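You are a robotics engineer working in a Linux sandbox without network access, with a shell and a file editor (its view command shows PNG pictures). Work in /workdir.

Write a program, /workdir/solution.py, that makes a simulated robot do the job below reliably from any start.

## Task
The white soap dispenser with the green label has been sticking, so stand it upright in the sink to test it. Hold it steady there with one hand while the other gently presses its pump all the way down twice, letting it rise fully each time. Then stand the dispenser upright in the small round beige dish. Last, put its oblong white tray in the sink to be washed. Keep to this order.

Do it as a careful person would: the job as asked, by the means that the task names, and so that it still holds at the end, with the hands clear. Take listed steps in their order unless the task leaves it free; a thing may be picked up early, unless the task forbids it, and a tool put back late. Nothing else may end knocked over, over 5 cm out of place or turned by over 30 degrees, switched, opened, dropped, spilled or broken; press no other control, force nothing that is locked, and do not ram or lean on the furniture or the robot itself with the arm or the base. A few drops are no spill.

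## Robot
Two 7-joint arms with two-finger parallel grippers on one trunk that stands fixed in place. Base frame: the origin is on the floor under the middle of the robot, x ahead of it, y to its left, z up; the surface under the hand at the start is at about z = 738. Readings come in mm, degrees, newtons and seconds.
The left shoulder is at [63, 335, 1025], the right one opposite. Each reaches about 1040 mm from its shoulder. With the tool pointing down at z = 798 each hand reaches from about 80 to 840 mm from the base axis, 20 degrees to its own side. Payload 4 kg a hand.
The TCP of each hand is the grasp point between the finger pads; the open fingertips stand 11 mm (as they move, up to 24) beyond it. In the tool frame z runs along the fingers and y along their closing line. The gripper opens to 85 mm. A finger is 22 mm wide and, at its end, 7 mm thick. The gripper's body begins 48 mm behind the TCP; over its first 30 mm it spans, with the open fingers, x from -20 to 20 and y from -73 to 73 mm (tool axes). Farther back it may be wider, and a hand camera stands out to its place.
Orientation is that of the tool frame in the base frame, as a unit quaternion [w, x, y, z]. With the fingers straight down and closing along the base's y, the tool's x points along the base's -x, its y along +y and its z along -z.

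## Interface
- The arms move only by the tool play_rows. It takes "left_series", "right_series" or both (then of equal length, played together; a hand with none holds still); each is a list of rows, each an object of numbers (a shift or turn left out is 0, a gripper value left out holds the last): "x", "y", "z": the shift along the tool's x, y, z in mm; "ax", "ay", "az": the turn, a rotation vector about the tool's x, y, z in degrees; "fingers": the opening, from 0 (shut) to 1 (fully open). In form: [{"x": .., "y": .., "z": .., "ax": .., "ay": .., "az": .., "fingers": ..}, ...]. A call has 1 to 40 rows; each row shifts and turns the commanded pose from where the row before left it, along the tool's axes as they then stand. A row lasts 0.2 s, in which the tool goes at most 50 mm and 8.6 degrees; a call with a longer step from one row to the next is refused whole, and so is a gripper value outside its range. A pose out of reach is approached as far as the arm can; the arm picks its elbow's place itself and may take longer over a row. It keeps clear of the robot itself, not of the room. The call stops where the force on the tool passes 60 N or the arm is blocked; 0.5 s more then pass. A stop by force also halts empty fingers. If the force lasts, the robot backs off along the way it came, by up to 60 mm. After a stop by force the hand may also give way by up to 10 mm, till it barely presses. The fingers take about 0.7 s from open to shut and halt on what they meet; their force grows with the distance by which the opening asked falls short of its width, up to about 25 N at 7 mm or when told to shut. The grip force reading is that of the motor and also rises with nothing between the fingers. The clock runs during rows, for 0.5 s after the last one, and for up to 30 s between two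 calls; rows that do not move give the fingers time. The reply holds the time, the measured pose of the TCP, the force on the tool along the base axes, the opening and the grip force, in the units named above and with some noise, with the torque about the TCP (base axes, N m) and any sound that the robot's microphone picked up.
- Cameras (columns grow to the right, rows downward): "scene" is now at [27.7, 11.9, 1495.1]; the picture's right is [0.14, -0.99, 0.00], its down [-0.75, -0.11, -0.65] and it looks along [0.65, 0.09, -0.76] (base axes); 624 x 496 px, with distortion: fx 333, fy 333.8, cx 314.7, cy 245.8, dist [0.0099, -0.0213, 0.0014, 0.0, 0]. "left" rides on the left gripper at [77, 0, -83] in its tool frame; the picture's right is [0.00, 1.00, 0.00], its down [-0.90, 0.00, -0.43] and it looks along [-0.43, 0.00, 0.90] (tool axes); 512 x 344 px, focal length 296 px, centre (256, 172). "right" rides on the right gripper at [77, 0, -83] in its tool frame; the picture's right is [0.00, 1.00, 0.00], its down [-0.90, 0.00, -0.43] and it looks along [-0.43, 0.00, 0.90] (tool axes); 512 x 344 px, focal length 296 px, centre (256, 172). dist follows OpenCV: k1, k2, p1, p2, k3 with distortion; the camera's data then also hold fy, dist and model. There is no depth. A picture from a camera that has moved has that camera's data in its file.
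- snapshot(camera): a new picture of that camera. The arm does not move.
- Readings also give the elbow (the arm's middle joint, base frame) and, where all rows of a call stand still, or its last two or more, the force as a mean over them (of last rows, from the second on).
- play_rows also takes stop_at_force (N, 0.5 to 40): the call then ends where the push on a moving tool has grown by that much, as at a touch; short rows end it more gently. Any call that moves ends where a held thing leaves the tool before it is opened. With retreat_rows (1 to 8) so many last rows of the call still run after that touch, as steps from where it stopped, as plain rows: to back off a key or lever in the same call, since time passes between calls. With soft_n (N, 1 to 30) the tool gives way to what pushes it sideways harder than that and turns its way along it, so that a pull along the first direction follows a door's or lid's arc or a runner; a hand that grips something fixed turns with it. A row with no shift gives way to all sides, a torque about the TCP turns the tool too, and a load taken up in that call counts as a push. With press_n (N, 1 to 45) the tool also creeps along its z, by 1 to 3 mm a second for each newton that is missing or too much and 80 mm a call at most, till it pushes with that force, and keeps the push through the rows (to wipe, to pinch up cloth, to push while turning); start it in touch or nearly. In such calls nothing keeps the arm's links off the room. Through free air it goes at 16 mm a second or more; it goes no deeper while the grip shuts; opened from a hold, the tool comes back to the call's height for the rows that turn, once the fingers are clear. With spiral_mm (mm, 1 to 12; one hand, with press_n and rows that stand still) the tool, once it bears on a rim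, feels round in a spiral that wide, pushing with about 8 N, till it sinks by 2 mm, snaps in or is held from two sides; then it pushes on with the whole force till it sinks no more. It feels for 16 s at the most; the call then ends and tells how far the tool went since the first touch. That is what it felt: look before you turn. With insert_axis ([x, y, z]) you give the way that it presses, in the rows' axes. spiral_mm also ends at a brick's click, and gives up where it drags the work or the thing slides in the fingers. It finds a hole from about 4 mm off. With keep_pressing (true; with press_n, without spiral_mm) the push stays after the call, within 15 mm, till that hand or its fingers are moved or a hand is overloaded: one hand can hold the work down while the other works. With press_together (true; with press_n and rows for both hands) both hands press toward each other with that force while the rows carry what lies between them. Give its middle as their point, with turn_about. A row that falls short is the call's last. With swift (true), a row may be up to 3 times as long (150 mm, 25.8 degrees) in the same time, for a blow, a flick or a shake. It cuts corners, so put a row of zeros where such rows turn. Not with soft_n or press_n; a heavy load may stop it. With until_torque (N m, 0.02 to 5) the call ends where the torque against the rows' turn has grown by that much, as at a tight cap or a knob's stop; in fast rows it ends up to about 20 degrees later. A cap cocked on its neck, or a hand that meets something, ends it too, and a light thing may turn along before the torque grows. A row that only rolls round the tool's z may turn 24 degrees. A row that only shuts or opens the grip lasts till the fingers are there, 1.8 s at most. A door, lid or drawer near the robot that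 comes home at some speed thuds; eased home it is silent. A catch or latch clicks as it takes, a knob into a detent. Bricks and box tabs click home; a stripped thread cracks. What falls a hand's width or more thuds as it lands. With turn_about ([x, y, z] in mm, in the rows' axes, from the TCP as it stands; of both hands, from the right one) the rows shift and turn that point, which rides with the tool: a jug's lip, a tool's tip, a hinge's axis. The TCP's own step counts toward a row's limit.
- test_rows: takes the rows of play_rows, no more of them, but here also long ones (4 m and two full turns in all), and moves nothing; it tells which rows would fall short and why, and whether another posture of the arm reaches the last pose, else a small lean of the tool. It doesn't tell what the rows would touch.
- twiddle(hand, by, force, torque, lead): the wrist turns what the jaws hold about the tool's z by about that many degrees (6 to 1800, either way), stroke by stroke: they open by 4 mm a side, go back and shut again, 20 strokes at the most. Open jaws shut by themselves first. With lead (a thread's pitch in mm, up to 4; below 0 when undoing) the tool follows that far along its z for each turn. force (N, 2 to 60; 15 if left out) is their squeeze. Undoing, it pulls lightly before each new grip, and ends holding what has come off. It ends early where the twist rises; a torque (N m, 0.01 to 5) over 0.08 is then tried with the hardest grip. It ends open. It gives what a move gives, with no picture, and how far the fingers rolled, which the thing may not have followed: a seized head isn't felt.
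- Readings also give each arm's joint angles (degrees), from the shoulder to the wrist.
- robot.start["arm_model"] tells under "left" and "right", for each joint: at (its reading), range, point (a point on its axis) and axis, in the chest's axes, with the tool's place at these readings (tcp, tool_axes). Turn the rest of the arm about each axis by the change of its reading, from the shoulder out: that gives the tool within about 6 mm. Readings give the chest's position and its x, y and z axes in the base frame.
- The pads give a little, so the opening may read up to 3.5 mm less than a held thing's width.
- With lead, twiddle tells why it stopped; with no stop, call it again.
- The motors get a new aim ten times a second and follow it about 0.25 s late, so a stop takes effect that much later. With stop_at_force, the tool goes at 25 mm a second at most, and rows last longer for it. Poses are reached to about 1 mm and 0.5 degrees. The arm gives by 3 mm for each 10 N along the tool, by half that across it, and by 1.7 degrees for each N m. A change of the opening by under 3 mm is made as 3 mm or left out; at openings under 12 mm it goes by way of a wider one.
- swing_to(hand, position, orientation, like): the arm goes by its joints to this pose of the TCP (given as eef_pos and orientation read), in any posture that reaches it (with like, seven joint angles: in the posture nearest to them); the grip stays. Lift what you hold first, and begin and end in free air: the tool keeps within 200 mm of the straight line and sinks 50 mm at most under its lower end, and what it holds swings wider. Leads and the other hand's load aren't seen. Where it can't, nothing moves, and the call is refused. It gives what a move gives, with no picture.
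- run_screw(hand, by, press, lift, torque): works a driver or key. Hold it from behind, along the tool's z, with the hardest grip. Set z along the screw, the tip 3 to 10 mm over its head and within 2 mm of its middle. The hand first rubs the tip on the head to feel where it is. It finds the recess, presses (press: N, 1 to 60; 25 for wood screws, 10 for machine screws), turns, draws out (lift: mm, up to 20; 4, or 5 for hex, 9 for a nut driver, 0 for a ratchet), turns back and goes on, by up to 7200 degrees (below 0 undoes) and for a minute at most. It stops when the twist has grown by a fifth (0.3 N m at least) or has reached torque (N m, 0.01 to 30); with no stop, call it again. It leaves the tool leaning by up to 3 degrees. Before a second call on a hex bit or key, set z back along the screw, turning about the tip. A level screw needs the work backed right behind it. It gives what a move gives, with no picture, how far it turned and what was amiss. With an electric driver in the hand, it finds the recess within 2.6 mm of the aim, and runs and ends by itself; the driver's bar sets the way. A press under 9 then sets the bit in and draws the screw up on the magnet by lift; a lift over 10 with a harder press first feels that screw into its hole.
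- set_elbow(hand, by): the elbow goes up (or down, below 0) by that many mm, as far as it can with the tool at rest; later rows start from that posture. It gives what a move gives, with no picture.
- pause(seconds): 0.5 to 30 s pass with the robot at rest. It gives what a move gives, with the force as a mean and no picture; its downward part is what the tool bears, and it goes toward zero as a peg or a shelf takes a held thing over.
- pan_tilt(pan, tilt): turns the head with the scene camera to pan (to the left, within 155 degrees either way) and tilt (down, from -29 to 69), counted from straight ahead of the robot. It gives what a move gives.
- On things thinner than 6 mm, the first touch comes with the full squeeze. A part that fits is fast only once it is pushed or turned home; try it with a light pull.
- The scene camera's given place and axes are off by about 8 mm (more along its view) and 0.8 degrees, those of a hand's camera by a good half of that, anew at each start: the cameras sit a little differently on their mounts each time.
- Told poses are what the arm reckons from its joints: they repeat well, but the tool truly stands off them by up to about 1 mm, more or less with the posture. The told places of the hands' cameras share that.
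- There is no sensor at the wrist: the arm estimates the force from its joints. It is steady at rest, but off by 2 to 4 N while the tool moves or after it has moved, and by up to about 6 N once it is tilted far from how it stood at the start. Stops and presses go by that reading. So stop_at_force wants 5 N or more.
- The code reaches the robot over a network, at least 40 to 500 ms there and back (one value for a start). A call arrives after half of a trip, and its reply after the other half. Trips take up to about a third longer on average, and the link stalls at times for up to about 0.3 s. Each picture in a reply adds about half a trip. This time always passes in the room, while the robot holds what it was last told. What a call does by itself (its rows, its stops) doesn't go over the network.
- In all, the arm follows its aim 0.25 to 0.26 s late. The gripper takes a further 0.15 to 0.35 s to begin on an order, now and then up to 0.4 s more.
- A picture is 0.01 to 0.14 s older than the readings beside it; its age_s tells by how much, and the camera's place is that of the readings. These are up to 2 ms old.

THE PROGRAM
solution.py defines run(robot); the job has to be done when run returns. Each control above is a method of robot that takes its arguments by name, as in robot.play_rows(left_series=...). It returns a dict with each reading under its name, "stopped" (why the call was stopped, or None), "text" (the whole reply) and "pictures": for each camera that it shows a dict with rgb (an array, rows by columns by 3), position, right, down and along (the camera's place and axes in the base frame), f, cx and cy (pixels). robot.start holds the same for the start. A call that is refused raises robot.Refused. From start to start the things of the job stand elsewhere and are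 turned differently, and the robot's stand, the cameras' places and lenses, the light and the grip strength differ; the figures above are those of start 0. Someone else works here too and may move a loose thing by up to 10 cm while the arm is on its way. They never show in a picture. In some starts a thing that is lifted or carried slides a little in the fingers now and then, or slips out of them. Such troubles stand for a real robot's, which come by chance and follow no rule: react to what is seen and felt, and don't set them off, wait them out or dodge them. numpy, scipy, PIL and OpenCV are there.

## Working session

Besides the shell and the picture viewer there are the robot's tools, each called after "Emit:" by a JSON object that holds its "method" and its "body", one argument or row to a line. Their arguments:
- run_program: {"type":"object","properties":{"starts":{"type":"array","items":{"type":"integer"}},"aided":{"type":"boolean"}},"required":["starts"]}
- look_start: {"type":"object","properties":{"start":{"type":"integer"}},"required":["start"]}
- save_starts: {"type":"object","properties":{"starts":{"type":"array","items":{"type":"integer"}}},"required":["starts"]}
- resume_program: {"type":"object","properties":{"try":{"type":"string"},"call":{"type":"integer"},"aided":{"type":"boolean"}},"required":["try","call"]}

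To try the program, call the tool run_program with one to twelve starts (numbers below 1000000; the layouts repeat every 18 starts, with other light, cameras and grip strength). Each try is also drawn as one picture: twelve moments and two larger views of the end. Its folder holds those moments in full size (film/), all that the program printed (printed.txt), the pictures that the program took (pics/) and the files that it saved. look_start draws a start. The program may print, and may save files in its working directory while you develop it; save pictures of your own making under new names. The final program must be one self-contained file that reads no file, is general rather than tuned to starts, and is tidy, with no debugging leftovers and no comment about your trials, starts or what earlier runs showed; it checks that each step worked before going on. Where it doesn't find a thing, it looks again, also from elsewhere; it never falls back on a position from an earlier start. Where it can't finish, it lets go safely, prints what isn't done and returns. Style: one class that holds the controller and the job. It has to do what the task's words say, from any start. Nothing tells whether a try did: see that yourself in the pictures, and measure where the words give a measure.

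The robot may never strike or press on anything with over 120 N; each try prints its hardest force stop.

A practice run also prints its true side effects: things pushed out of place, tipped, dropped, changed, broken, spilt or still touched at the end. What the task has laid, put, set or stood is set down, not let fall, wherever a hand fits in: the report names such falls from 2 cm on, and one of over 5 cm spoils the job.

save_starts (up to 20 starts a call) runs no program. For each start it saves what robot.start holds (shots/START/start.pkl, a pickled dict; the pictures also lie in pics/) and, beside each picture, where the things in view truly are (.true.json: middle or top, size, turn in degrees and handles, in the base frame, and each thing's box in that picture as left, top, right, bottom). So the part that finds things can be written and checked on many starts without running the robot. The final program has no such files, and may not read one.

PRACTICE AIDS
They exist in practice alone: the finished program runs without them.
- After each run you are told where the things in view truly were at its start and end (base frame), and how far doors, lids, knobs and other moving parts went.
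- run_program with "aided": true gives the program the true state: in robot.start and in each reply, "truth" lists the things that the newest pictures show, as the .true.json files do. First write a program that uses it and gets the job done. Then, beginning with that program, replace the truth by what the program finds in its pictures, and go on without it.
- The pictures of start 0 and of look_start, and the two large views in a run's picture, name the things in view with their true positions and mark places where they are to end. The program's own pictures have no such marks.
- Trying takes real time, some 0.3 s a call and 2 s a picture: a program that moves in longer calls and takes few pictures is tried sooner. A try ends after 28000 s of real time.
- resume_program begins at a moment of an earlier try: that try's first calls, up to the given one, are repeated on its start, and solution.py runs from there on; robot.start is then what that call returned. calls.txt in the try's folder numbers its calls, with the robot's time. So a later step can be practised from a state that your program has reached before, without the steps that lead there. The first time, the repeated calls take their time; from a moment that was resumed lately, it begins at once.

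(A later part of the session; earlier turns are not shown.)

```bash
cd /workdir; cat dev/job.py
```

```text
class Job:
    """The controller and the job. A step that goes wrong raises RuntimeError and is tried anew."""

    def __init__(self, robot):
        self.robot = robot
        self.readings = dict(robot.start)
        self.mounts = {}
        self.sink = self.dish = self.pump = None
        self.dispenser = None  # its pose while it stands
        self.grip = None  # its axes in the tool frame while it is held
        self.held = None
        self.strokes = 0

    def run(self):
        steps = [("find the sink and the dish", self.survey),
                 ("stand the dispenser in the sink", self.stand_in_sink),
                 ("press the pump twice", self.test_pump),
                 ("stand the dispenser in the dish", self.stand_in_dish),
                 ("put the tray in the sink", self.put_tray_in_sink),
                 ("take the left hand clear", self.park_left)]
        for index, (name, step) in enumerate(steps):
            if not self.attempt(name, step, tries=6):
                self.let_go_safely()
                print("Not done: " + "; ".join(name for name, _ in steps[index:]) + ".")
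                return
        print("The job is done.")

    def attempt(self, name, step, tries):
        for _ in range(tries):
            try:
                step()
                return True
            except (RuntimeError, self.robot.Refused) as trouble:
                print(f"Trying to {name}: {trouble}.")
        return False

    def let_go_safely(self):
        self.attempt("take the right hand clear", self.park_right, tries=2)
        self.attempt("set down what is held", self.unload, tries=2)
        self.attempt("take the left hand clear", self.withdraw, tries=2)

    def unload(self):
        """Lower what is still held onto the sink's floor, by touch alone."""
        if self.held:
            spot, axes = self.sink_pose()
            self.travel(spot + 55 * UP, axes, pace=22)
            self.lower_to(spot[2])
            self.held = None

    # Moving

    def pose(self, hand):
        w, x, y, z = self.readings[hand + "_orientation"]
        return (np.array(self.readings[hand + "_eef_pos"], float),
                Rotation.from_quat([x, y, z, w]).as_matrix())

    def height(self, hand):
        return self.readings[hand + "_eef_pos"][2]

    def gap(self, hand):
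        return self.readings[hand + "_finger_gap"]

    @property
    def facing(self):
        return yaw_of(self.sink["axes"])

    def by_sink(self, x, y, height):
        """The point that lies so far behind and left of the drain, at this height."""
        return at_height(self.sink["position"] + turn("z", self.facing) @ [x, y, 0], height)

    def sink_pose(self):
        """The left hand's pose when what it holds rests on the sink's floor."""
        if self.held == "tray":
            return self.by_sink(-35, 155, SINK_FLOOR + TRAY_GRIP), pinch(self.facing, 7, 5)
        azimuth = self.azimuth_in_sink(-np.sign(self.grip[1, 0]))
        return self.by_sink(85, 100, SINK_FLOOR + COLLAR_HEIGHT), aim(azimuth, COLLAR_PITCH)

    def azimuth_in_sink(self, side):
        """The way of the left fingers in the sink, turned a little to the left (1) or right (-1)."""
        return self.facing - 15 + 10 * side

    def take_reply(self, reply, may_stop=False):
        """Keep a move's readings and check its outcome. True if it stopped, as it may."""
        self.readings.update(reply)
        if self.held and self.gap("left") < 2:
            lost, self.held = self.held, None
            raise RuntimeError(f"the {lost} slipped out of the fingers")
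        if reply["stopped"] and not may_stop:
            raise RuntimeError(reply["stopped"])
        return bool(reply["stopped"])

    def play(self, hand, rows, **options):
        """Play the rows. True if they ended at a touch that was asked for."""
        for first in range(0, len(rows), 40):
            reply = self.robot.play_rows(**{hand + "_series": rows[first:first + 40]}, **options)
            if self.take_reply(reply, may_stop="stop_at_force" in options):
                return True
        return False

    def move(self, hand, *poses, pace=35, opening=None, feel=False):
        """Go straight through the poses, by pace mm a row. With feel, stop at a touch."""
        position, axes = self.pose(hand)
        rows = []
        for goal, goal_axes in poses:
            twist = Rotation.from_matrix(axes.T @ goal_axes).as_rotvec(degrees=True)
            count = int(1 + max(np.linalg.norm(goal - position) / pace, np.linalg.norm(twist) / 7.5))
            for _ in range(count):
                values = [*axes.T @ (goal - position) / count, *twist / count]
                rows.append(dict(zip(("x", "y", "z", "ax", "ay", "az"), map(float, values))))
                axes = axes @ Rotation.from_rotvec(twist / count, degrees=True).as_matrix()
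            position = goal
        if opening is not None:
            rows[0]["fingers"] = opening / FULL_OPENING
        touched = self.play(hand, rows, **({"stop_at_force": 6} if feel else {}))
        if not touched and np.linalg.norm(self.pose(hand)[0] - position) > 10:
            raise RuntimeError(f"the {hand} hand fell short of its goal")

    def shift(self, hand, by, **options):
        position, axes = self.pose(hand)
        self.move(hand, (position + by, axes), **options)

    def travel(self, goal, axes, **options):
        """Take the left hand up over the things, across and down to a pose."""
        position, now = self.pose("left")
        level = CARRY_HEIGHT if apart(position, goal) > 30 else goal[2]
        over = [at_height(end, max(end[2], level)) for end in (position, goal)]
        self.move("left", (over[0], now), (over[1], axes), (goal, axes), **options)

    def swing(self, axes, joints):
        """Turn the left hand at its rest to these axes, with the arm's joints nearest to these."""
        orientation = np.roll(Rotation.from_matrix(axes).as_quat(), 1).tolist()
        self.take_reply(self.robot.swing_to(hand="left", position=LEFT_REST.tolist(),
                                            orientation=orientation, like=joints))

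    def set_fingers(self, hand, opening):
        self.play(hand, [{"fingers": opening / FULL_OPENING}])

    def lower_to(self, height):
        """Lower the left hand till its load bears on something. True if that is at this height."""
        for _ in range(4):
            before = self.height("left")
            self.shift("left", (height - 10 - before) * UP, pace=3, feel=True)
            if self.height("left") < height + 3 or self.height("left") > before - 2:
                break
        return -5 < self.height("left") - height < 12

    def withdraw(self):
        """Open the empty left hand and back it away from what it held."""
        position, axes = self.pose("left")
        if self.held or position[2] > 1120:
            return
        if axes[2, 2] > -0.7:
            self.set_fingers("left", COLLAR_OPENING)
            self.move("left", *(station(k, position, axes) for k in (2, 1)), pace=15)
        else:
            self.set_fingers("left", WALL_OPENING)
            self.shift("left", -80 * axes[:, 2], pace=15)

    def park_left(self, posture=FROM_FRONT):
        """Take the empty left hand up and back, and swing the arm into this posture."""
        self.withdraw()
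        position, axes = self.pose("left")
        alike = max((FROM_FRONT, FROM_ABOVE), key=lambda other: np.trace(axes.T @ other["axes"]))
        self.move("left", (at_height(position, max(position[2], 1030)), axes),
                  (LEFT_REST, alike["axes"]))
        self.swing(**posture)

    def park_right(self):
        position, axes = self.pose("right")
        if position[2] < 1090:
            self.move("right", (at_height(position, max(position[2], OVER_PUMP)), axes),
                      (self.by_sink(10, 20, 1100), axes), pace=20)
        self.move("right", (RIGHT_REST, aim(-10, 90)))

    # Seeing

    def view(self, camera):
        """A new view; a hand's is set right by its camera's mount and has the fingers hidden."""
        picture = self.robot.snapshot(camera=camera)["pictures"][camera]
        origin = np.array(picture["position"], float)
        axes = np.column_stack([picture[name] for name in ("right", "down", "along")])
        if camera == "scene":
            return make_view(picture, origin, axes)
        tool_axes = axes @ CAMERA_AXES.T
        tool = origin - tool_axes @ CAMERA_PLACE
        place, mount = self.mounts[camera]
        view = make_view(picture, tool + tool_axes @ place, tool_axes @ mount)
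        hide(view, fingers(self.gap(camera)), tool, tool_axes)
        return view

    def measure_mount(self, hand):
        """Find how a hand's camera truly sits from where it sees the open finger pads."""
        picture = self.robot.snapshot(camera=hand)["pictures"][hand]
        pads = see(make_view(picture, CAMERA_PLACE, CAMERA_AXES), PADS, np.zeros(3), (12, 12, 12),
                   spread=(4, 4, 4, 0.5, 0.5, 0.5))
        shift, axes = (pads["position"], pads["axes"]) if pads else (np.zeros(3), np.eye(3))
        self.mounts[hand] = axes.T @ (CAMERA_PLACE - shift), axes.T @ CAMERA_AXES

    def survey(self):
        for hand in ("left", "right"):
            self.measure_mount(hand)
        for gaze in (None, (10, 50), (35, 50), (-10, 50)):
            if gaze:
                self.readings.update(self.robot.pan_tilt(pan=gaze[0], tilt=gaze[1]))
            view = self.view("scene")
            self.sink = self.sink or see(view, SINK, np.array([550, -100, SINK_FLOOR]),
                                         (160, 260, 10), score=0.62, spread=(20, 20, 6, 0.7, 0.7, 3))
            if self.sink:
                self.dish = see(view, DISH, self.by_sink(-60, 680, COUNTER), (280, 280, 0),
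                                seen=0.7, spread=(20, 20, 12, 0, 0, 0))
            if self.dish:
                self.park_right()
                return
        raise RuntimeError("the dish was not seen" if self.sink else "the sink was not seen")

    # Taking the dispenser

    def find_dispenser(self):
        """Look over the deck, the sink and the counter; stand the dispenser up if it has fallen."""
        deck = (self.by_sink(235, 190, DECK + TRAY_FLOOR), (60, 260, 0))
        basin = (self.by_sink(0, 120, SINK_FLOOR), (150, 240, 0))
        counter = (self.by_sink(-50, 640, COUNTER + 2), (240, 240, 0))
        looks = [(deck, self.by_sink(30, 180, 1130), aim(self.facing, 45)),
                 (basin, self.by_sink(-40, 160, 1100), aim(self.facing, 85)),
                 (counter, self.by_sink(-110, 370, 1220), aim(self.facing + 70, 75)),
                 (deck, self.by_sink(30, 270, 1150), aim(self.facing - 10, 45)),
                 (basin, self.by_sink(0, 230, 1060), aim(self.facing - 10, 75)),
                 (counter, self.by_sink(-140, 460, 1200), aim(self.facing + 50, 70))]
        if self.grip is not None:
            below = self.pose("left")[0] - 200 * UP
            looks.sort(key=lambda look: np.linalg.norm(look[0][0] - below))
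        self.park_left()
        for (near, span), position, axes in looks:
            self.travel(position, axes)
            view = self.view("left")
            self.dispenser = see(view, DISPENSER, near, span, seen=0.6)
            fallen = None if self.dispenser else see_fallen(view, near + HALF_DEPTH * UP, span)
            if fallen:
                self.take_fallen(fallen)
                self.stand_in_sink()
            if self.dispenser:
                return
        raise RuntimeError("the dispenser was not seen anywhere")

    def see_dispenser(self, view, span):
        fit = see(view, DISPENSER, self.dispenser["position"], (span, span, 3), score=0.6)
        self.dispenser = fit or self.dispenser
        return bool(fit)

    def collar_pose(self, pumping=False):
        """The grip on the collar, from a side that suits the arm.

        For lifting, the nozzle lies across a finger, which catches it in a slip. For pumping, it
        points past the fingertips, or the finger would cut the stroke short.
        """
        foot, nozzle = self.dispenser["position"], yaw_of(self.dispenser["axes"])
        if foot[2] < COUNTER - 50:
            side = np.sign(wrap(nozzle - self.azimuth_in_sink(0)))
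            azimuth = self.azimuth_in_sink(side if pumping else -side)
        elif apart(foot, self.dish["position"]) < 170:
            azimuth = self.azimuth_to_dish()
        else:
            azimuth = self.facing
        widest = 72 if pumping else 125
        azimuth = nozzle + np.clip(wrap(azimuth - nozzle), -widest, widest)
        return foot + COLLAR_HEIGHT * UP, aim(azimuth, COLLAR_PITCH)

    def take_dispenser(self, pumping=False):
        """Close in on the collar, looking again at each station on the way, and grip it."""
        index = len(COLLAR_STATIONS) - 1
        if not self.dispenser or np.linalg.norm(self.pose("left")[0] - self.collar_pose()[0]) > 55:
            self.find_dispenser()
            index = 0
        for _ in range(10):
            collar, axes = self.collar_pose(pumping)
            self.move("left", station(index, collar, axes), pace=20, opening=COLLAR_OPENING)
            view = self.view("left")
            if not self.see_dispenser(view, 25) and not self.see_dispenser(view, 110):
                self.dispenser = None
                raise RuntimeError("the dispenser is no longer where it was seen")
            if apart(self.dispenser["position"], collar) > 10:
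                self.move("left", *(station(k, collar, axes) for k in range(index, -1, -1)))
                index = 0
            elif index < len(COLLAR_STATIONS) - 1:
                index += 1
            else:
                break
        else:
            raise RuntimeError("the dispenser does not stay in one place")
        self.move("left", (self.collar_pose()[0], axes), pace=10)
        self.grip_collar(axes.T @ self.dispenser["axes"])

    def grip_collar(self, grip):
        self.set_fingers("left", 0)
        if not 27 < self.gap("left") < 34:
            self.dispenser = None
            self.set_fingers("left", COLLAR_OPENING)
            raise RuntimeError("the fingers did not close on the dispenser's collar")
        self.held, self.grip = "dispenser", grip

    def take_fallen(self, fallen):
        """Grip the lying dispenser's collar from above, and turn it upright in the air."""
        azimuth = yaw_of(fallen["axes"][:, 2:])
        arm_turn = bearing(fallen["position"]) - bearing(LEFT_REST)
        at_rest = aim(azimuth - arm_turn, 90)
        self.park_left()
        self.swing(at_rest, HAND_DOWN)
        for height in (110, 50):
            self.move("left", (fallen["position"] + height * UP, aim(azimuth, 90)),
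                      opening=COLLAR_OPENING)
            fallen = see_fallen(self.view("left"), fallen["position"], (15, 15, 0),
                                azimuth + np.arange(-8, 9, 4))
            if not fallen:
                raise RuntimeError("the fallen dispenser is no longer where it was seen")
            azimuth = yaw_of(fallen["axes"][:, 2:])
        collar, axes = fallen["position"] + 2 * UP, aim(azimuth, 90)
        self.move("left", (collar + 40 * UP, axes), (collar, axes), pace=4, feel=True)
        self.grip_collar(aim(azimuth, 90 + COLLAR_PITCH).T @ fallen["axes"])
        self.move("left", (collar + 150 * UP, axes), (LEFT_REST, at_rest), pace=20)
        self.swing(**FROM_FRONT)

    def see_hanging(self, view):
        """The held dispenser's foot from the TCP and its axes, since it may slide and swing."""
        position, axes = self.pose("left")
        ahead = np.cross(axes[:, 1], UP)
        leans = [Rotation.from_rotvec(roll * ahead, degrees=True).as_matrix()
                 @ axes @ turn("y", swing) @ self.grip
                 for swing in range(-32, 33, 8) for roll in range(-12, 13, 4)]
        fit = see(view, HANGING, position - 12 * axes @ self.grip[:, 2], (3, 3, 18), seen=0.2,
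                  score=0.6, spread=(4, 4, 6, 6, 6, 10), leans=leans)
        if not fit:
            raise RuntimeError("the dispenser was not seen in the fingers")
        hide(view, HANGING["solids"], fit["position"], fit["axes"])
        return fit["position"] - COLLAR_HEIGHT * fit["axes"][:, 2] - position, fit["axes"]

    def pick_up_dispenser(self):
        """Take and lift the dispenser. If it slides out of the grip, stand it down again."""
        if not self.held:
            self.take_dispenser()
        if not self.dispenser:
            return
        level, self.dispenser = self.dispenser["position"][2], None
        self.shift("left", 50 * UP, pace=10)
        foot, axes = self.see_hanging(self.view("left"))
        if -foot @ axes[:, 2] > COLLAR_HEIGHT + 12:
            self.release_dispenser(self.land_dispenser(foot, axes, level))
            raise RuntimeError("the dispenser slid down in the fingers")

    # Setting it down

    def land_dispenser(self, foot, axes, level):
        """Lower the dispenser till it bears on this level, and give the place of its foot.

        If it has swung between the fingers, it is rocked up on its foot.
        """
        if not self.lower_to(level - foot[2] - (BODY[0] @ axes[2]).min()):
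            raise RuntimeError("the dispenser did not come down at the right height")
        position, hand = self.pose("left")
        lean, length = at_height(axes[:, 2], 0), -foot @ axes[:, 2]
        if np.linalg.norm(lean) < 0.1:
            return at_height(position, level)
        swung = lean - (lean @ hand[:, 1]) * hand[:, 1]
        self.move("left", (at_height(position - length * swung, level + length), hand), pace=4)
        return at_height(position - length * lean, level)

    def release_dispenser(self, foot):
        """Let the dispenser stand, back off below its nozzle and see that it is upright."""
        self.held = None
        collar, axes = foot + COLLAR_HEIGHT * UP, self.pose("left")[1]
        self.set_fingers("left", 42)
        self.move("left", (collar, axes), pace=8)
        self.set_fingers("left", COLLAR_OPENING)
        self.move("left", station(2, collar, axes), pace=10)
        self.dispenser = see(self.view("left"), DISPENSER, foot, (25, 25, 3), score=0.6)
        if not self.dispenser:
            raise RuntimeError("the dispenser is not standing where it was set down")

    def stand_in_sink(self):
        self.pick_up_dispenser()
        spot, axes = self.sink_pose()
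        self.travel(spot + 55 * UP, axes, pace=22)
        foot, axes = self.see_hanging(self.view("left"))
        self.release_dispenser(self.land_dispenser(foot, axes, SINK_FLOOR))

    # The pump

    def test_pump(self):
        """Hold the dispenser by its collar with the left hand while the right works the pump."""
        if not self.held:
            self.take_dispenser(pumping=True)
        if not self.dispenser or np.linalg.norm(self.pose("left")[0] - self.sink_pose()[0]) > 30:
            self.pump = None
            self.stand_in_sink()
            self.take_dispenser(pumping=True)
        over, axes = at_height(self.pose("left")[0], OVER_PUMP), aim(self.facing - 170, 90)
        try:
            self.move("right", (self.by_sink(10, 20, 1100), axes), opening=0)
            self.move("right", (over, axes), pace=15)
            if self.pump:
                self.await_rise()
            else:
                self.find_pump()
            while self.strokes < 2:
                self.press_pump()
                self.strokes += 1
                self.move("right", (over, axes), pace=8)
                self.await_rise()
        finally:
            self.park_right()
        self.held = None
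        self.set_fingers("left", COLLAR_OPENING)

    def find_pump(self):
        foot = at_height(self.pose("left")[0], SINK_FLOOR)
        self.pump = see(self.view("right"), PUMP, foot, (9, 9, 0), spread=(5, 5, 0.3, 0, 0, 8),
                        yaws=yaw_of(self.dispenser["axes"]) + np.arange(-24, 25, 6))
        if not self.pump:
            raise RuntimeError("the pump's head was not seen")

    def press_pump(self):
        """Push the pump down in small steps till it sinks no more, and ease off again."""
        self.shift("right", (PUMP_TOUCH + 3 - self.height("right")) * UP, pace=8)
        free = self.readings["right_contact_force"][2]
        depths, steps, down = [-3.0] * 3, [], False
        while not down and depths[-1] < PUMP_STROKE + 6:
            if self.readings["right_contact_force"][2] - free > 50:
                break
            steps.append(2.0 if depths[-1] > PUMP_STROKE - 6 else 4.0)
            self.play("right", [{"z": steps[-1] / 2}] * 2)
            depths.append(PUMP_TOUCH - self.height("right"))
            down = depths[-1] > PUMP_STROKE - 2 and depths[-1] - depths[-4] < 0.9
        self.play("right", [{"z": -sum(steps) / 10}] * 10)
        if not down and abs(depths[-1] - PUMP_STROKE) > 1.5:
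            raise RuntimeError("the pump did not come to its lower stop")

    def await_rise(self):
        top = self.pump["position"]
        for _ in range(15):
            self.readings.update(self.robot.pause(seconds=1))
            now = see(self.view("right"), PUMP, top - 6 * UP, (0, 0, 9),
                      yaws=[yaw_of(self.pump["axes"])], spread=(0.2, 0.2, 8, 0, 0, 3))
            if now and now["position"][2] > top[2] - 2:
                return
        raise RuntimeError("the pump was not seen to rise fully")

    # The dish

    def azimuth_to_dish(self):
        """Toward the dish from where the left wrist has room before the chest."""
        x, y = self.dish["position"][:2] - [330, 100]
        return np.degrees(np.arctan2(y, x))

    def see_dish(self, view, span, seen):
        fit = see(view, DISH, at_height(self.dish["position"], COUNTER), (span, span, 0), seen,
                  spread=(10, 10, 1, 0, 0, 0))
        self.dish = fit or self.dish
        return bool(fit)

    def sight_dish(self):
        """Look past the held dispenser for the dish, till the nearest look finds it in place."""
        index = 0
        for _ in range(8):
            back, right, aside = DISH_LOOKS[index]
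            expected, azimuth = self.dish["position"], self.azimuth_to_dish()
            self.travel(at_height(expected - turn("z", azimuth) @ [back, right, 0], CARRY_HEIGHT),
                        aim(azimuth + aside, 45), pace=22)
            view = self.view("left")
            self.see_hanging(view)
            if not self.see_dish(view, 130, seen=0.35):
                index = (index + 1) % len(DISH_LOOKS)
            elif index > 0 or apart(self.dish["position"], expected) > 30:
                index = 0
            else:
                return
        raise RuntimeError("the dish was not seen")

    def stand_in_dish(self):
        self.pick_up_dispenser()
        self.sight_dish()
        azimuth, over = self.azimuth_to_dish(), at_height(self.dish["position"], CARRY_HEIGHT)
        self.move("left", (over, aim(azimuth, COLLAR_PITCH)), pace=20)
        foot, axes = self.see_hanging(self.view("left"))
        self.move("left", (over - at_height(foot, 0), aim(azimuth, COLLAR_PITCH)), pace=8)
        foot = self.land_dispenser(foot, axes, DISH_FLOOR)
        view = self.view("left")
        self.see_hanging(view)
        if not self.see_dish(view, 6, seen=0.04) or apart(self.dish["position"], foot) > 15:
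            raise RuntimeError("the dish is not under the dispenser")
        self.release_dispenser(foot)
        self.check_dish(azimuth)

    def check_dish(self, azimuth):
        """Draw back and see that the dispenser stands in the middle of the dish."""
        collar, axes = self.collar_pose()[0], aim(azimuth, COLLAR_PITCH)
        self.move("left", station(1, collar, axes), (station(0, collar, axes)[0], aim(azimuth, 50)),
                  pace=15)
        view = self.view("left")
        if not self.see_dispenser(view, 25):
            raise RuntimeError("the dispenser is not standing where it was set down")
        hide(view, DISPENSER["solids"], self.dispenser["position"], self.dispenser["axes"])
        in_view = self.see_dish(view, 15, seen=0.45)
        if not in_view or apart(self.dish["position"], self.dispenser["position"]) > 15:
            raise RuntimeError("the dispenser is not in the middle of the dish")

    # The tray

    def find_tray(self):
        """Look for the tray on the deck behind the sink, and then in the sink."""
        self.park_left(FROM_ABOVE)
        for y, lean in ((200, -12), (160, 10), (290, -25)):
            self.move("left", (self.by_sink(85, y, 1080), pinch(self.facing, 30, lean)),
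                      opening=LOOK_OPENING)
            tray = see(self.view("left"), TRAY, self.by_sink(235, 190, DECK), (70, 220, 0),
                       yaws=self.facing + np.arange(54, 127, 3))
            if tray:
                return tray
        return self.find_tray_in_sink()

    def find_tray_in_sink(self):
        for x, y in ((-20, 170), (20, 80), (20, 250)):
            self.move("left", (self.by_sink(x, y, 1050), pinch(self.facing, 5, -15)),
                      opening=LOOK_OPENING)
            tray = see(self.view("left"), TRAY, self.by_sink(0, y, SINK_FLOOR), (130, 130, 0))
            if tray:
                return tray
        raise RuntimeError("the tray was not seen")

    def wall_pose(self, tray):
        """The pinch on the middle of the tray's front wall, as upright as the arm can reach it."""
        azimuth = self.facing + wrap(yaw_of(tray["axes"]) - 90 - self.facing, 180)
        tip = at_height(tray["position"] - TRAY_WALL * heading(azimuth), DECK + TRAY_GRIP - SHUT_TIP)
        for tilt in range(12, 33, 2):
            axes = pinch(azimuth, tilt, 5)
            wrist = tip - (SHUT_TIP + WRIST) * axes[:, 2] + 40 * UP
            if np.linalg.norm(wrist - LEFT_SHOULDER) < WRIST_REACH:
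                break
        return tip - SHUT_TIP * axes[:, 2], axes

    def take_tray(self, tray):
        """Close in on the tray's wall, looking again on the way, pinch it and lift the tray."""
        for distance in (90, 35):
            position, axes = self.wall_pose(tray)
            self.move("left", (position - distance * axes[:, 2], axes), pace=20)
            tray = see(self.view("left"), TRAY, tray["position"], (20, 110, 0),
                       yaws=yaw_of(tray["axes"]) + np.arange(-6, 7, 3))
            if not tray or apart(self.wall_pose(tray)[0], position) > 15:
                raise RuntimeError("the tray is no longer where it was seen")
        position, axes = self.wall_pose(tray)
        self.move("left", (position - 25 * axes[:, 2], axes), pace=4, opening=WALL_OPENING)
        self.move("left", (position, axes), pace=3, feel=True)
        if self.height("left") > position[2] + 5:
            raise RuntimeError("the fingers met something above the tray's wall")
        self.set_fingers("left", 0)
        if not 2 < self.gap("left") < 8:
            raise RuntimeError("the fingers did not close on the tray's wall")
        self.held = "tray"
        self.shift("left", 40 * UP, pace=10)

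    def put_tray_in_sink(self):
        if not self.held:
            tray = self.find_tray()
            if tray["position"][2] < COUNTER - 50:
                return
            self.take_tray(tray)
        spot, axes = self.sink_pose()
        self.move("left", (at_height(spot, max(self.height("left"), DECK + 65)), axes),
                  (spot + 40 * UP, axes), pace=20)
        self.lower_to(spot[2] + 3)
        if self.height("left") > spot[2] + 20:
            raise RuntimeError("the tray did not come down on the sink's floor")
        self.held = None
        self.withdraw()
        self.find_tray_in_sink()


def run(robot):
    Job(robot).run()
```

```bash
cd /workdir; cat dev/vis.py; cat dev/dbg.py; cat dev/res_fallen.py
```

```text
"""Test the soap dispenser in the sink, stand it in the dish and put its tray in the sink.

Things are found by matching their outlines to the edges in a picture. Lengths are in mm, angles
in degrees; a pose is a position and a matrix whose columns are its axes, in the base frame.
"""

import cv2
import numpy as np
from scipy.spatial.transform import Rotation

UP = np.array([0.0, 0.0, 1.0])

# The robot
FULL_OPENING = 85.0
SHUT_TIP, WRIST = 23.0, 310.0  # the shut fingertips beyond the TCP, the wrist behind it
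LEFT_SHOULDER, WRIST_REACH = np.array([63.0, 335.0, 1025.0]), 700.0
CAMERA_PLACE = np.array([77.0, 0.0, -83.0])
CAMERA_AXES = np.array([[0, 1, 0], [-0.9024, 0, -0.431], [-0.431, 0, 0.9024]]).T

# Heights in the kitchen, and sizes of the things
SINK_FLOOR, COUNTER, DECK, DISH_FLOOR = 738.0, 915.0, 919.0, 921.0
PUMP_TOP, PUMP_STROKE, HALF_DEPTH = 165.0, 13.0, 25.0
TRAY_WALL, TRAY_FLOOR = 38.0, 4.0  # its long wall from its middle, its floor's thickness

# Grips and ways; the heights are those of the TCP
COLLAR_HEIGHT, COLLAR_PITCH, COLLAR_OPENING = 118.0, 30.0, 58.0
COLLAR_STATIONS = ((110, 100), (60, 55), (39, 22))  # back and up from the collar, far to near
DISH_LOOKS = ((130, 65, -20), (270, 60, -40), (230, 100, -10), (180, -20, 10))  # back, right, turn
TRAY_GRIP, WALL_OPENING, LOOK_OPENING = TRAY_FLOOR + 2 + SHUT_TIP, 18.0, 70.0
PUMP_TOUCH = SINK_FLOOR + PUMP_TOP + SHUT_TIP + 0.7
OVER_PUMP, CARRY_HEIGHT = PUMP_TOUCH + 35, 1100.0


def turn(axis, degrees):
    return Rotation.from_euler(axis, degrees, degrees=True).as_matrix()


def heading(degrees):
    return turn("z", degrees)[:, 0]


def yaw_of(axes):
    return np.degrees(np.arctan2(axes[1, 0], axes[0, 0]))


def wrap(degrees, period=360):
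    return (degrees + period / 2) % period - period / 2


def aim(azimuth, pitch):
    """Tool axes with the fingers toward an azimuth and pitched down, the camera beneath them."""
    return turn("z", azimuth) @ turn("y", 90 + pitch)


def pinch(azimuth, tilt, lean):
    """Tool axes that close along an azimuth, with the wrist tilted back and leant to the left."""
    return turn("z", azimuth) @ turn("y", -tilt) @ aim(-90, 90 - lean)


def apart(a, b):
    return np.linalg.norm((a - b)[:2])


def bearing(point):
    """The azimuth of a point from the left shoulder."""
    return yaw_of((point - LEFT_SHOULDER)[:, None])


def at_height(point, height):
    return np.array([point[0], point[1], height], float)


def station(index, collar, axes):
    """A pose on the hand's way to the dispenser's collar."""
    back, up = COLLAR_STATIONS[index]
    return collar - back * np.cross(axes[:, 1], UP) + up * UP, axes


# Where the hands rest, and the left arm's postures there for a grip from the front or from above
LEFT_REST, RIGHT_REST = np.array([430.0, 130.0, 1210.0]), np.array([380.0, -280.0, 1220.0])
FROM_FRONT = {"axes": aim(0, 60), "joints": [36, 0, -4, 85, 20, 70, 137]}
FROM_ABOVE = {"axes": pinch(0, 10, 0), "joints": [55, 12, 40, 68, -10, 96, -110]}
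HAND_DOWN = [30, 5, 0, 65, 0, 110, 0]


# Shapes: convex solids and flat openings, in mm, standing on their origin.

def slab(half_x, half_y, radius, *heights, shift=0.0):
    """Points round a rectangle with rounded corners, at each of the heights."""
    angles = np.radians(np.arange(7.5, 360, 15))
    x = shift + np.sign(np.cos(angles)) * (half_x - radius) + radius * np.cos(angles)
    y = np.sign(np.sin(angles)) * (half_y - radius) + radius * np.sin(angles)
    return np.vstack([np.column_stack([x, y, np.full(len(x), z)]) for z in heights])


def rod(radius, *heights, shift=0.0):
    return slab(radius, radius, radius, *heights, shift=shift)


def box(xs, ys, zs):
    return np.array([[x, y, z] for x in xs for y in ys for z in zs], float)


BODY = [np.vstack([slab(36.8, 22.2, 21.2, 0), slab(39.8, 25.2, 24.2, 6, 69.7),
                   slab(38.1, 24.2, 23.2, 77.1), slab(34.9, 22.2, 21.2, 81.8), rod(13.8, 104.1)]),
        rod(13.1, 100, 117.5), rod(15.7, 117.1, 131.3)]
PUMP = {"solids": [np.vstack([slab(11.3, 10.6, 6, 153.9, 164),
                              slab(3, 4.9, 2, 153.9, 164, shift=35.5)])]}
DISPENSER = {"solids": BODY + PUMP["solids"] + [rod(4.3, 131, 154)], "yaws": np.arange(0, 360, 20)}
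HANGING = {"solids": [solid - COLLAR_HEIGHT * UP for solid in DISPENSER["solids"]],
           "yaws": np.arange(-30, 31, 15)}
TRAY = {"solids": [np.vstack([slab(98, 37, 8, 0), slab(100.5, 40, 10, 6, 18.5)])],
        "openings": [slab(96.5, 36, 6, 18)], "yaws": np.arange(0, 180, 3)}
DISH = {"solids": [rod(62.5, 26.5)], "yaws": [0]}
SINK = {"solids": [box((-223, 285), (-413, 411), [181])],
        "openings": [box((-180, 180), (-369, 371), [181]), rod(40, 0)],
        "yaws": np.arange(-12, 13, 1.5)}
PADS = {"solids": [box([11], (44.5 * s, 49.9 * s), (-26.9, 7.7)) for s in (1, -1)],
        "openings": [box((-9.6, 11), (42.5 * s, 44.5 * s), (-27, 9.1)) for s in (1, -1)],
        "yaws": [0]}


def fingers(gap):
    """Solids that cover a gripper's fingers at this opening, in the tool frame."""
    tip = 11 + 57 * (np.sqrt(1 - ((gap / 2 - 5) / 57) ** 2) - 0.753)
    y = gap / 2
    return [solid * [1, side, 1] for side in (1, -1) for solid in (
        np.vstack([box((-12, 12), (y - 1, y + 8), [tip + 1]),
                   box((-12, 12), (y - 1, y + 16), (tip - 38, tip - 12))]),
        np.vstack([box((-14, 14), (y - 1, y + 28), [tip - 34]), box((-20, 20), (10, 75), [-55])]))]


# Outline matching

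DIRECTIONS = 16


def make_view(picture, origin, axes):
    """A picture with its camera and its edge strength for each outward direction."""
    light = np.sqrt(cv2.GaussianBlur(picture["rgb"].astype(np.float32), (0, 0), 0.9) + 8)
    gx, gy = (cv2.Sobel(light, cv2.CV_32F, *d, scale=1 / 8) for d in ((1, 0), (0, 1)))
    size = gx * gx + gy * gy + 1e-4
    edges = []
    for angle in np.arange(DIRECTIONS) * 2 * np.pi / DIRECTIONS:
        fall = -(gx * float(np.cos(angle)) + gy * float(np.sin(angle)))
        fall *= (fall * fall / size) ** 2
        edges.append(np.maximum(fall[..., 2], 0.5 * np.abs(fall).max(axis=2)))
    return {"origin": origin, "axes": axes, "edges": np.array(edges), "rgb": picture["rgb"],
            "focal": np.array([picture["f"], picture.get("fy", picture["f"])]),
            "centre": np.array([picture["cx"], picture["cy"]]) - 0.5,
            "dist": picture.get("dist"), "hidden": np.zeros(light.shape[:2], np.uint8)}


def project(view, points):
    local = (points - view["origin"]) @ view["axes"]
    flat = local[..., :2] / np.maximum(local[..., 2:], 5)
    if view["dist"] is not None:
        square = np.minimum((flat * flat).sum(-1, keepdims=True), 2.5)
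        flat = flat * (1 + view["dist"][0] * square + view["dist"][1] * square ** 2)
    return flat * view["focal"] + view["centre"]


def hide(view, solids, position, axes):
    """Mark what these solids cover in the view as not seen."""
    for solid in solids:
        pixels = project(view, solid @ axes.T + position).round().astype(np.int32)
        cover = cv2.fillConvexPoly(np.zeros_like(view["hidden"]), cv2.convexHull(pixels), 1)
        view["hidden"] |= cv2.dilate(cover, np.ones((7, 7), np.uint8))


def outline(view, shape, position, axes, count=160):
    """Points on the shape's outline as the view sees it, and their outward image normals."""
    solids = len(shape["solids"])
    loops = []
    for part in shape["solids"] + shape.get("openings", []):
        points = part @ axes.T + position
        pixels = project(view, points).astype(np.float32)
        order = cv2.convexHull(pixels, returnPoints=False)[:, 0]
        order = np.append(order, order[0])
        sides = np.diff(pixels[order], axis=0)
        lengths = np.linalg.norm(sides, axis=1) + 1e-6
        loops.append((points[order], pixels[order], sides[:, ::-1] * [1, -1] / lengths[:, None],
                      np.append(0, np.cumsum(lengths))))
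    spacing = sum(loop[3][-1] for loop in loops) / count
    found, normals = [], []
    for index, (corners, _, outward, way) in enumerate(loops):
        at = np.arange(spacing / 2, way[-1], spacing)
        points = np.column_stack([np.interp(at, way, corners[:, k]) for k in range(3)])
        free = np.ones(len(at), bool)
        for other, (_, rim, out, _) in enumerate(loops[:solids]):
            if index < solids and other != index:
                offsets = project(view, points)[:, None] - rim[:-1]
                free &= (offsets * out).sum(-1).max(axis=1) > 1
        found.append(points[free])
        normals.append(outward[np.searchsorted(way, at) - 1][free] * (1 if index < solids else -1))
    return np.vstack(found), np.vstack(normals)


def direction_of(normals):
    angles = np.arctan2(normals[:, 1], normals[:, 0])
    return np.round(angles / (2 * np.pi) * DIRECTIONS).astype(int) % DIRECTIONS


def sharpness(edges):
    return edges / (edges + 0.12)


def edge_offsets(view, points, normals, reach):
    """For each outline point: seen or not, pixels to its edge along the normal, its strength."""
    steps = np.arange(-reach - 0.5, reach + 0.6, 0.5)
    pixels = project(view, points)
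    height, width = view["hidden"].shape
    seen = ((pixels > 2) & (pixels < [width - 3, height - 3])).all(axis=1)
    seen[seen] = view["hidden"][tuple(pixels[seen].round().astype(int).T[::-1])] == 0
    line = (pixels[:, None] + steps[:, None] * normals[:, None]).clip(0, [width - 1, height - 1])
    line[..., 1] += height * direction_of(normals)[:, None]
    profile = cv2.remap(view["edges"].reshape(-1, width), line.astype(np.float32), None,
                        cv2.INTER_LINEAR)
    before, here, after = profile[:, :-2], profile[:, 1:-1], profile[:, 2:]
    merit = sharpness(here) * (here >= np.maximum(before, after))
    merit *= np.exp(-0.5 * (steps[1:-1] / reach) ** 2)
    best = np.arange(len(points)), merit.argmax(axis=1)
    fine = (after - before)[best] / (2 * (2 * here - before - after)[best] + 1e-6)
    offsets = steps[1:-1][best[1]] + 0.5 * fine.clip(-0.5, 0.5)
    return seen, offsets, sharpness(here[best]) * (merit[best] > 0) * seen


def refine(view, shape, position, axes, spread, reach=6):
    """Draw a pose onto the edges; spread is how far it may go (x, y, z in mm, then degrees)."""
    spread = np.array(spread, float)
    moved = np.zeros(6)
    for width in np.maximum([reach, reach, reach / 2, reach / 2, 2, 2], 2):
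        points, normals = outline(view, shape, position, axes, 260)
        _, offsets, strength = edge_offsets(view, points, normals, width)
        shifts = [np.broadcast_to(e, points.shape) for e in np.eye(3)]
        shifts += [np.cross(e, points - position) * np.pi / 180 for e in np.eye(3)]
        pixels = project(view, points)
        slopes = np.column_stack([((project(view, points + 0.1 * shift) - pixels) * normals).sum(1)
                                  for shift in shifts]) * 10 * spread
        spacing = np.median(np.linalg.norm(np.diff(pixels, axis=0), axis=1))
        step = np.zeros(6)
        for _ in range(4):
            misses = (offsets - slopes @ step) / (0.35 * width)
            weighted = slopes.T * (0.1 * min(spacing, 4) * strength / (1 + misses ** 2))
            step = np.linalg.solve(weighted @ slopes + np.eye(6), weighted @ offsets - moved)
        moved += step
        position = position + step[:3] * spread[:3]
        axes = Rotation.from_rotvec(step[3:] * spread[3:], degrees=True).as_matrix() @ axes
    points, normals = outline(view, shape, position, axes, 260)
    seen, offsets, strength = edge_offsets(view, points, normals, 2)
    support = (np.minimum(strength / 0.6, 1) * np.exp(-0.5 * (offsets / 1.3) ** 2)).sum()
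    return {"position": position, "axes": axes, "seen": seen.mean(),
            "score": support / max(seen.sum(), 1),
            "merit": (support + 0.35 * (~seen).sum()) / len(seen)}


def search(view, shape, near, span, yaws=None, spread=(20, 20, 2, 0, 0, 15), leans=(np.eye(3),)):
    """The best pose of the shape within span (x, y, z) of near, among these yaws and leans."""
    turns = [lean @ turn("z", yaw) for lean in leans
             for yaw in (shape["yaws"] if yaws is None else yaws)]
    pixel = np.linalg.norm(near - view["origin"]) / view["focal"][0]
    step = max(3.0, 3 * pixel)
    slack = int(np.ceil(0.6 * step / pixel))
    kernel = np.ones((2 * slack + 1,) * 2, np.uint8)
    scores = np.array([cv2.dilate(sharpness(e), kernel) for e in view["edges"]])
    scores[:, view["hidden"] > 0] = 0.3
    scores = np.pad(scores, ((0, 0), (1, 1), (1, 1)), constant_values=0.3)
    limit = np.array(scores.shape[:0:-1]) - 1
    grid = box(*(np.arange(-(s // step), s // step + 1) * step for s in span))
    tiles = np.unique(np.round(grid / (30 * step)), axis=0, return_inverse=True)[1].ravel()
    candidates = []
    for tile in range(tiles.max() + 1):
        places = near + grid[tiles == tile]
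        anchor = places.mean(axis=0)
        for axes in turns:
            points, normals = outline(view, shape, anchor, axes, 110)
            pixels = project(view, places[:, None] + (points - anchor)) + 1.5
            u, v = pixels.clip(0, limit).astype(int).transpose(2, 0, 1)
            means = scores[direction_of(normals), v, u].mean(axis=1)
            for _ in range(2):
                best = means.argmax()
                candidates.append((means[best], places[best], axes))
                means[np.linalg.norm(places - places[best], axis=1) < 2.5 * step] = 0
    candidates.sort(key=lambda candidate: -candidate[0])
    fits = [refine(view, shape, place, axes, spread, slack + 3) for _, place, axes in candidates[:8]]
    return max(fits, key=lambda fit: fit["merit"])


def see(view, shape, near, span, seen=0.45, score=0.68, **options):
    """The shape's pose in the view, or None where too little of its outline is there."""
    fit = search(view, shape, near, span, **options)
    return fit if fit["score"] > score and fit["seen"] > seen else None


def see_fallen(view, near, span, azimuths=range(0, 360, 5)):
    """The pose of the dispenser's collar, if it lies on either flat side near there."""
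    return see(view, HANGING, near, span, yaws=(90, -90), spread=(20, 20, 3, 0, 0, 10),
               leans=[turn("z", azimuth) @ turn("y", 90) for azimuth in azimuths])


import pickle as _pk
_NAMES = {id(DISPENSER): 'disp', id(TRAY): 'tray', id(DISH): 'dish', id(SINK): 'sink', id(PADS): 'pads', id(PUMP): 'pump', id(HANGING): 'hang'}
_TRUE = {'disp': 'soap dispenser', 'tray': 'soap tray', 'dish': 'spoon dish', 'pump': 'soap dispenser', 'hang': 'soap dispenser'}
class Spy:
    def __init__(s, r): s.r = r; s.Refused = r.Refused; s.start = r.start; s.n = 0; s.f = open('log.txt', 'w'); s.T = {}; s.last = dict(r.start); s.pics = []
    def log(s, *a): s.f.write(' '.join(map(str, a)) + '\n'); s.f.flush()
    def __getattr__(s, name):
        def call(**k):
            rep = getattr(s.r, name)(**k); s.n += 1; s.last.update(rep)
            for t in rep.get('truth', []): s.T[t['name']] = t
            if name == 'snapshot':
                c = k['camera']; p = dict(rep['pictures'][c]); p['rgb'] = cv2.imencode('.png', p['rgb'])[1]
                _pk.dump(dict(pic=p, cam=c, truth=dict(s.T), read={a: b for a, b in s.last.items() if a.startswith(('left_', 'right_'))}), open('s%03d.pkl' % s.n, 'wb')); s.shot = s.n
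                s.log(s.n, 'snap', c)
            else:
                h = 'right' if 'right_series' in k else 'left'
                s.log(s.n, name[:4], h[0], len(k.get(h + '_series', [])), rep['time_s'], rep[h + '_eef_pos'], 'F', rep[h + '_contact_force'], 'gap', rep[h + '_finger_gap'], 'q', np.round(rep[h + '_joint angles']).astype(int).tolist(), (rep['stopped'] or '')[14:70], 'HEARD ' + rep['text'].split('heard')[1][:30] if 'heard' in rep['text'] else '')
            return rep
        return call
_search = search
def search(view, shape, near, span, **k):
    f = _search(view, shape, near, span, **k); n = _NAMES.get(id(shape), '?'); t = _spy.T.get(_TRUE.get(n)); e = ''
    if t: e = 'ERR %s yaw %.0f tilt %s' % ((f['position'] - [*t['centre'][:2], t['foot_top_z'][0]]).round(1).tolist(), wrap(yaw_of(f['axes']) - t['yaw'] - (90 if n == 'tray' else 180), 180 if n == 'tray' else 360), t.get('tilt'))
    if t and n == 'hang': e = 'ERR %s yaw %.0f tilt %s slid %.0f' % ((f['position'] - 50 * f['axes'][:, 2] - t['centre']).round(1).tolist(), wrap(yaw_of(f['axes']) - t['yaw'] - 180), t.get('tilt'), (_spy.last['left_eef_pos'] - f['position']) @ f['axes'][:, 2])
    _spy.log('   SEE', n, _spy.shot, f['position'].round(1).tolist(), 'tilt %.0f' % np.degrees(np.arccos(min(1, f['axes'][2, 2]))), 'yaw %.0f score %.2f seen %.2f' % (yaw_of(f['axes']), f['score'], f['seen']), e)
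    _spy.pics.append((_spy.shot, n, f, view['origin'], view['axes'], np.packbits(view['hidden'])))
    return f
def run(robot):
    global _spy
    _spy = Spy(robot)
    import builtins
    def say(*a): _spy.log('#####', *a); builtins.print(_spy.n, *a)
    globals()['print'] = say
    try: Job(_spy).run()
    finally: _pk.dump(_spy.pics, open('fits.pkl', 'wb'))


def run(robot):
    global _spy
    _spy = Spy(robot)
    import builtins
    def say(*a): _spy.log('#####', *a); builtins.print(_spy.n, *a)
    globals()['print'] = say
    j = Job(_spy)
    j.readings.update(_spy.pause(seconds=0.5))
    j.set_fingers('left', 85)
    j.mounts = {h: (CAMERA_PLACE, CAMERA_AXES) for h in ('left', 'right')}
    j.measure_mount('left')
    j.sink = {'position': np.array([546, -158.5, 744.]), 'axes': np.eye(3)}
    j.dish = {'position': np.array([502, 617, 915.]), 'axes': np.eye(3)}
    j.grip = np.eye(3)
    try: print(j.attempt('dish', j.stand_in_dish, 3))
    finally: _pk.dump(_spy.pics, open('fits.pkl', 'wb'))
```

```bash
cd /workdir; cat runs/023_start42/log.txt | cut -c1-260
```

```text
1 paus l 0 193.8 [479.7, 365.5, 1154.9] F [-0.2, 2.1, -1.7] gap 58.3 q [55, -6, 28, 110, 52, 65, 92]  
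2 play l 1 195.4 [479.7, 365.5, 1155.0] F [-0.1, 2.2, -1.6] gap 85.1 q [55, -6, 28, 110, 52, 65, 92]  
3 snap left
   SEE pads 3 [-2.8, 0.5, -4.3] tilt 0 yaw 0 score 0.94 seen 0.87 
4 play l 9 199.2 [430.4, 129.9, 1211.4] F [0.0, -0.7, -1.0] gap 85.1 q [65, -3, 21, 87, 22, 75, 134]  
5 swin l 0 201.8 [429.9, 130.2, 1210.4] F [-0.5, -1.6, -0.7] gap 85.1 q [42, -2, 0, 86, 21, 74, 135]  
6 play l 12 205.1 [436.2, 211.1, 1219.3] F [1.8, -0.6, 1.3] gap 85.1 q [34, 13, 8, 62, 14, 107, 87]  
7 snap left
   SEE disp 7 [722.3, 632.8, 917.2] tilt 0 yaw -95 score 0.58 seen 0.84 ERR [134.3, 223.8, 5.2] yaw 153 tilt 90
   SEE hang 7 [634.9, 427.4, 941.2] tilt 90 yaw 112 score 0.93 seen 1.00 ERR [0.5, -0.2, 2.2] yaw -0 tilt 90 slid -265
8 play l 11 225.4 [429.1, 129.8, 1210.4] F [0.8, 2.7, 1.3] gap 85.1 q [40, -2, -3, 86, 20, 74, 136]  
9 swin l 0 226.8 [430.3, 130.0, 1210.4] F [0.9, 2.4, 0.7] gap 85.1 q [40, -2, -3, 86, 20, 74, 136]  
10 swin l 0 231.4 [430.0, 129.9, 1209.8] F [0.4, 1.3, 0.5] gap 85.1 q [-7, 34, -86, 55, 38, 116, 138]  
11 play l 12 234.9 [625.7, 413.4, 1058.7] F [0.5, 1.8, 1.6] gap 58.3 q [-30, 51, -69, 48, 47, 103, 145]  12 (left hand): the arm was blocked; the commanded pose 
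##### Trying to dish: stopped in row 12 (left hand): the arm was blocked; the commanded pose is now the measured one.
12 play l 1 236.6 [625.5, 413.1, 1059.0] F [0.4, 2.1, 2.1] gap 18.4 q [-30, 51, -69, 48, 47, 103, 145]  
13 play l 6 238.7 [625.0, 413.1, 1139.1] F [3.3, 2.1, 0.1] gap 18.4 q [-21, 49, -65, 28, 49, 116, 154]  
14 play l 12 242.0 [430.3, 130.3, 1209.4] F [0.8, 0.0, -0.8] gap 18.4 q [-46, 10, -101, 85, 35, 79, 124]  
15 swin l 0 247.2 [429.8, 130.5, 1210.6] F [-2.0, -1.4, -1.3] gap 18.4 q [30, -2, -12, 86, 20, 74, 136]  
16 play l 12 250.5 [436.2, 211.3, 1219.3] F [1.6, -0.9, 2.5] gap 18.4 q [30, 13, 1, 62, 15, 107, 86]  
17 snap left
   SEE disp 17 [544.5, 396.7, 917.1] tilt 0 yaw -70 score 0.55 seen 0.51 ERR [-43.5, -12.3, 5.1] yaw 178 tilt 90
   SEE hang 17 [634.8, 427.0, 941.4] tilt 90 yaw 112 score 0.94 seen 0.81 ERR [0.3, -0.4, 2.4] yaw -0 tilt 90 slid -264
18 play l 11 271.0 [429.2, 129.3, 1210.2] F [-0.9, 1.4, -1.4] gap 18.4 q [33, -2, -9, 86, 20, 74, 136]  
19 swin l 0 272.1 [429.7, 129.3, 1209.9] F [-0.9, 1.1, -1.6] gap 18.4 q [33, -2, -9, 86, 20, 74, 136]  
20 swin l 0 276.6 [429.9, 130.4, 1209.9] F [-0.2, 2.4, 0.8] gap 18.4 q [-8, 34, -86, 55, 38, 116, 138]  
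21 play l 12 280.1 [628.6, 412.5, 1055.6] F [0.2, 1.5, 1.4] gap 58.3 q [-30, 51, -69, 48, 48, 102, 145]  12 (left hand): the arm was blocked (forearm on somethi 
##### Trying to dish: stopped in row 12 (left hand): the arm was blocked (forearm on something outside); the commanded pose is now the measured one.
22 play l 1 281.8 [628.6, 413.0, 1055.3] F [0.1, 1.5, 1.2] gap 18.4 q [-30, 51, -69, 48, 48, 102, 145]  
23 play l 6 283.1 [627.1, 411.3, 1056.8] F [-0.1, 0.1, 1.2] gap 18.4 q [-29, 51, -68, 47, 47, 103, 146]  2 (left hand): the arm was blocked; the commanded pose  
##### Trying to dish: stopped in row 2 (left hand): the arm was blocked; the commanded pose is now the measured one.
##### False
```

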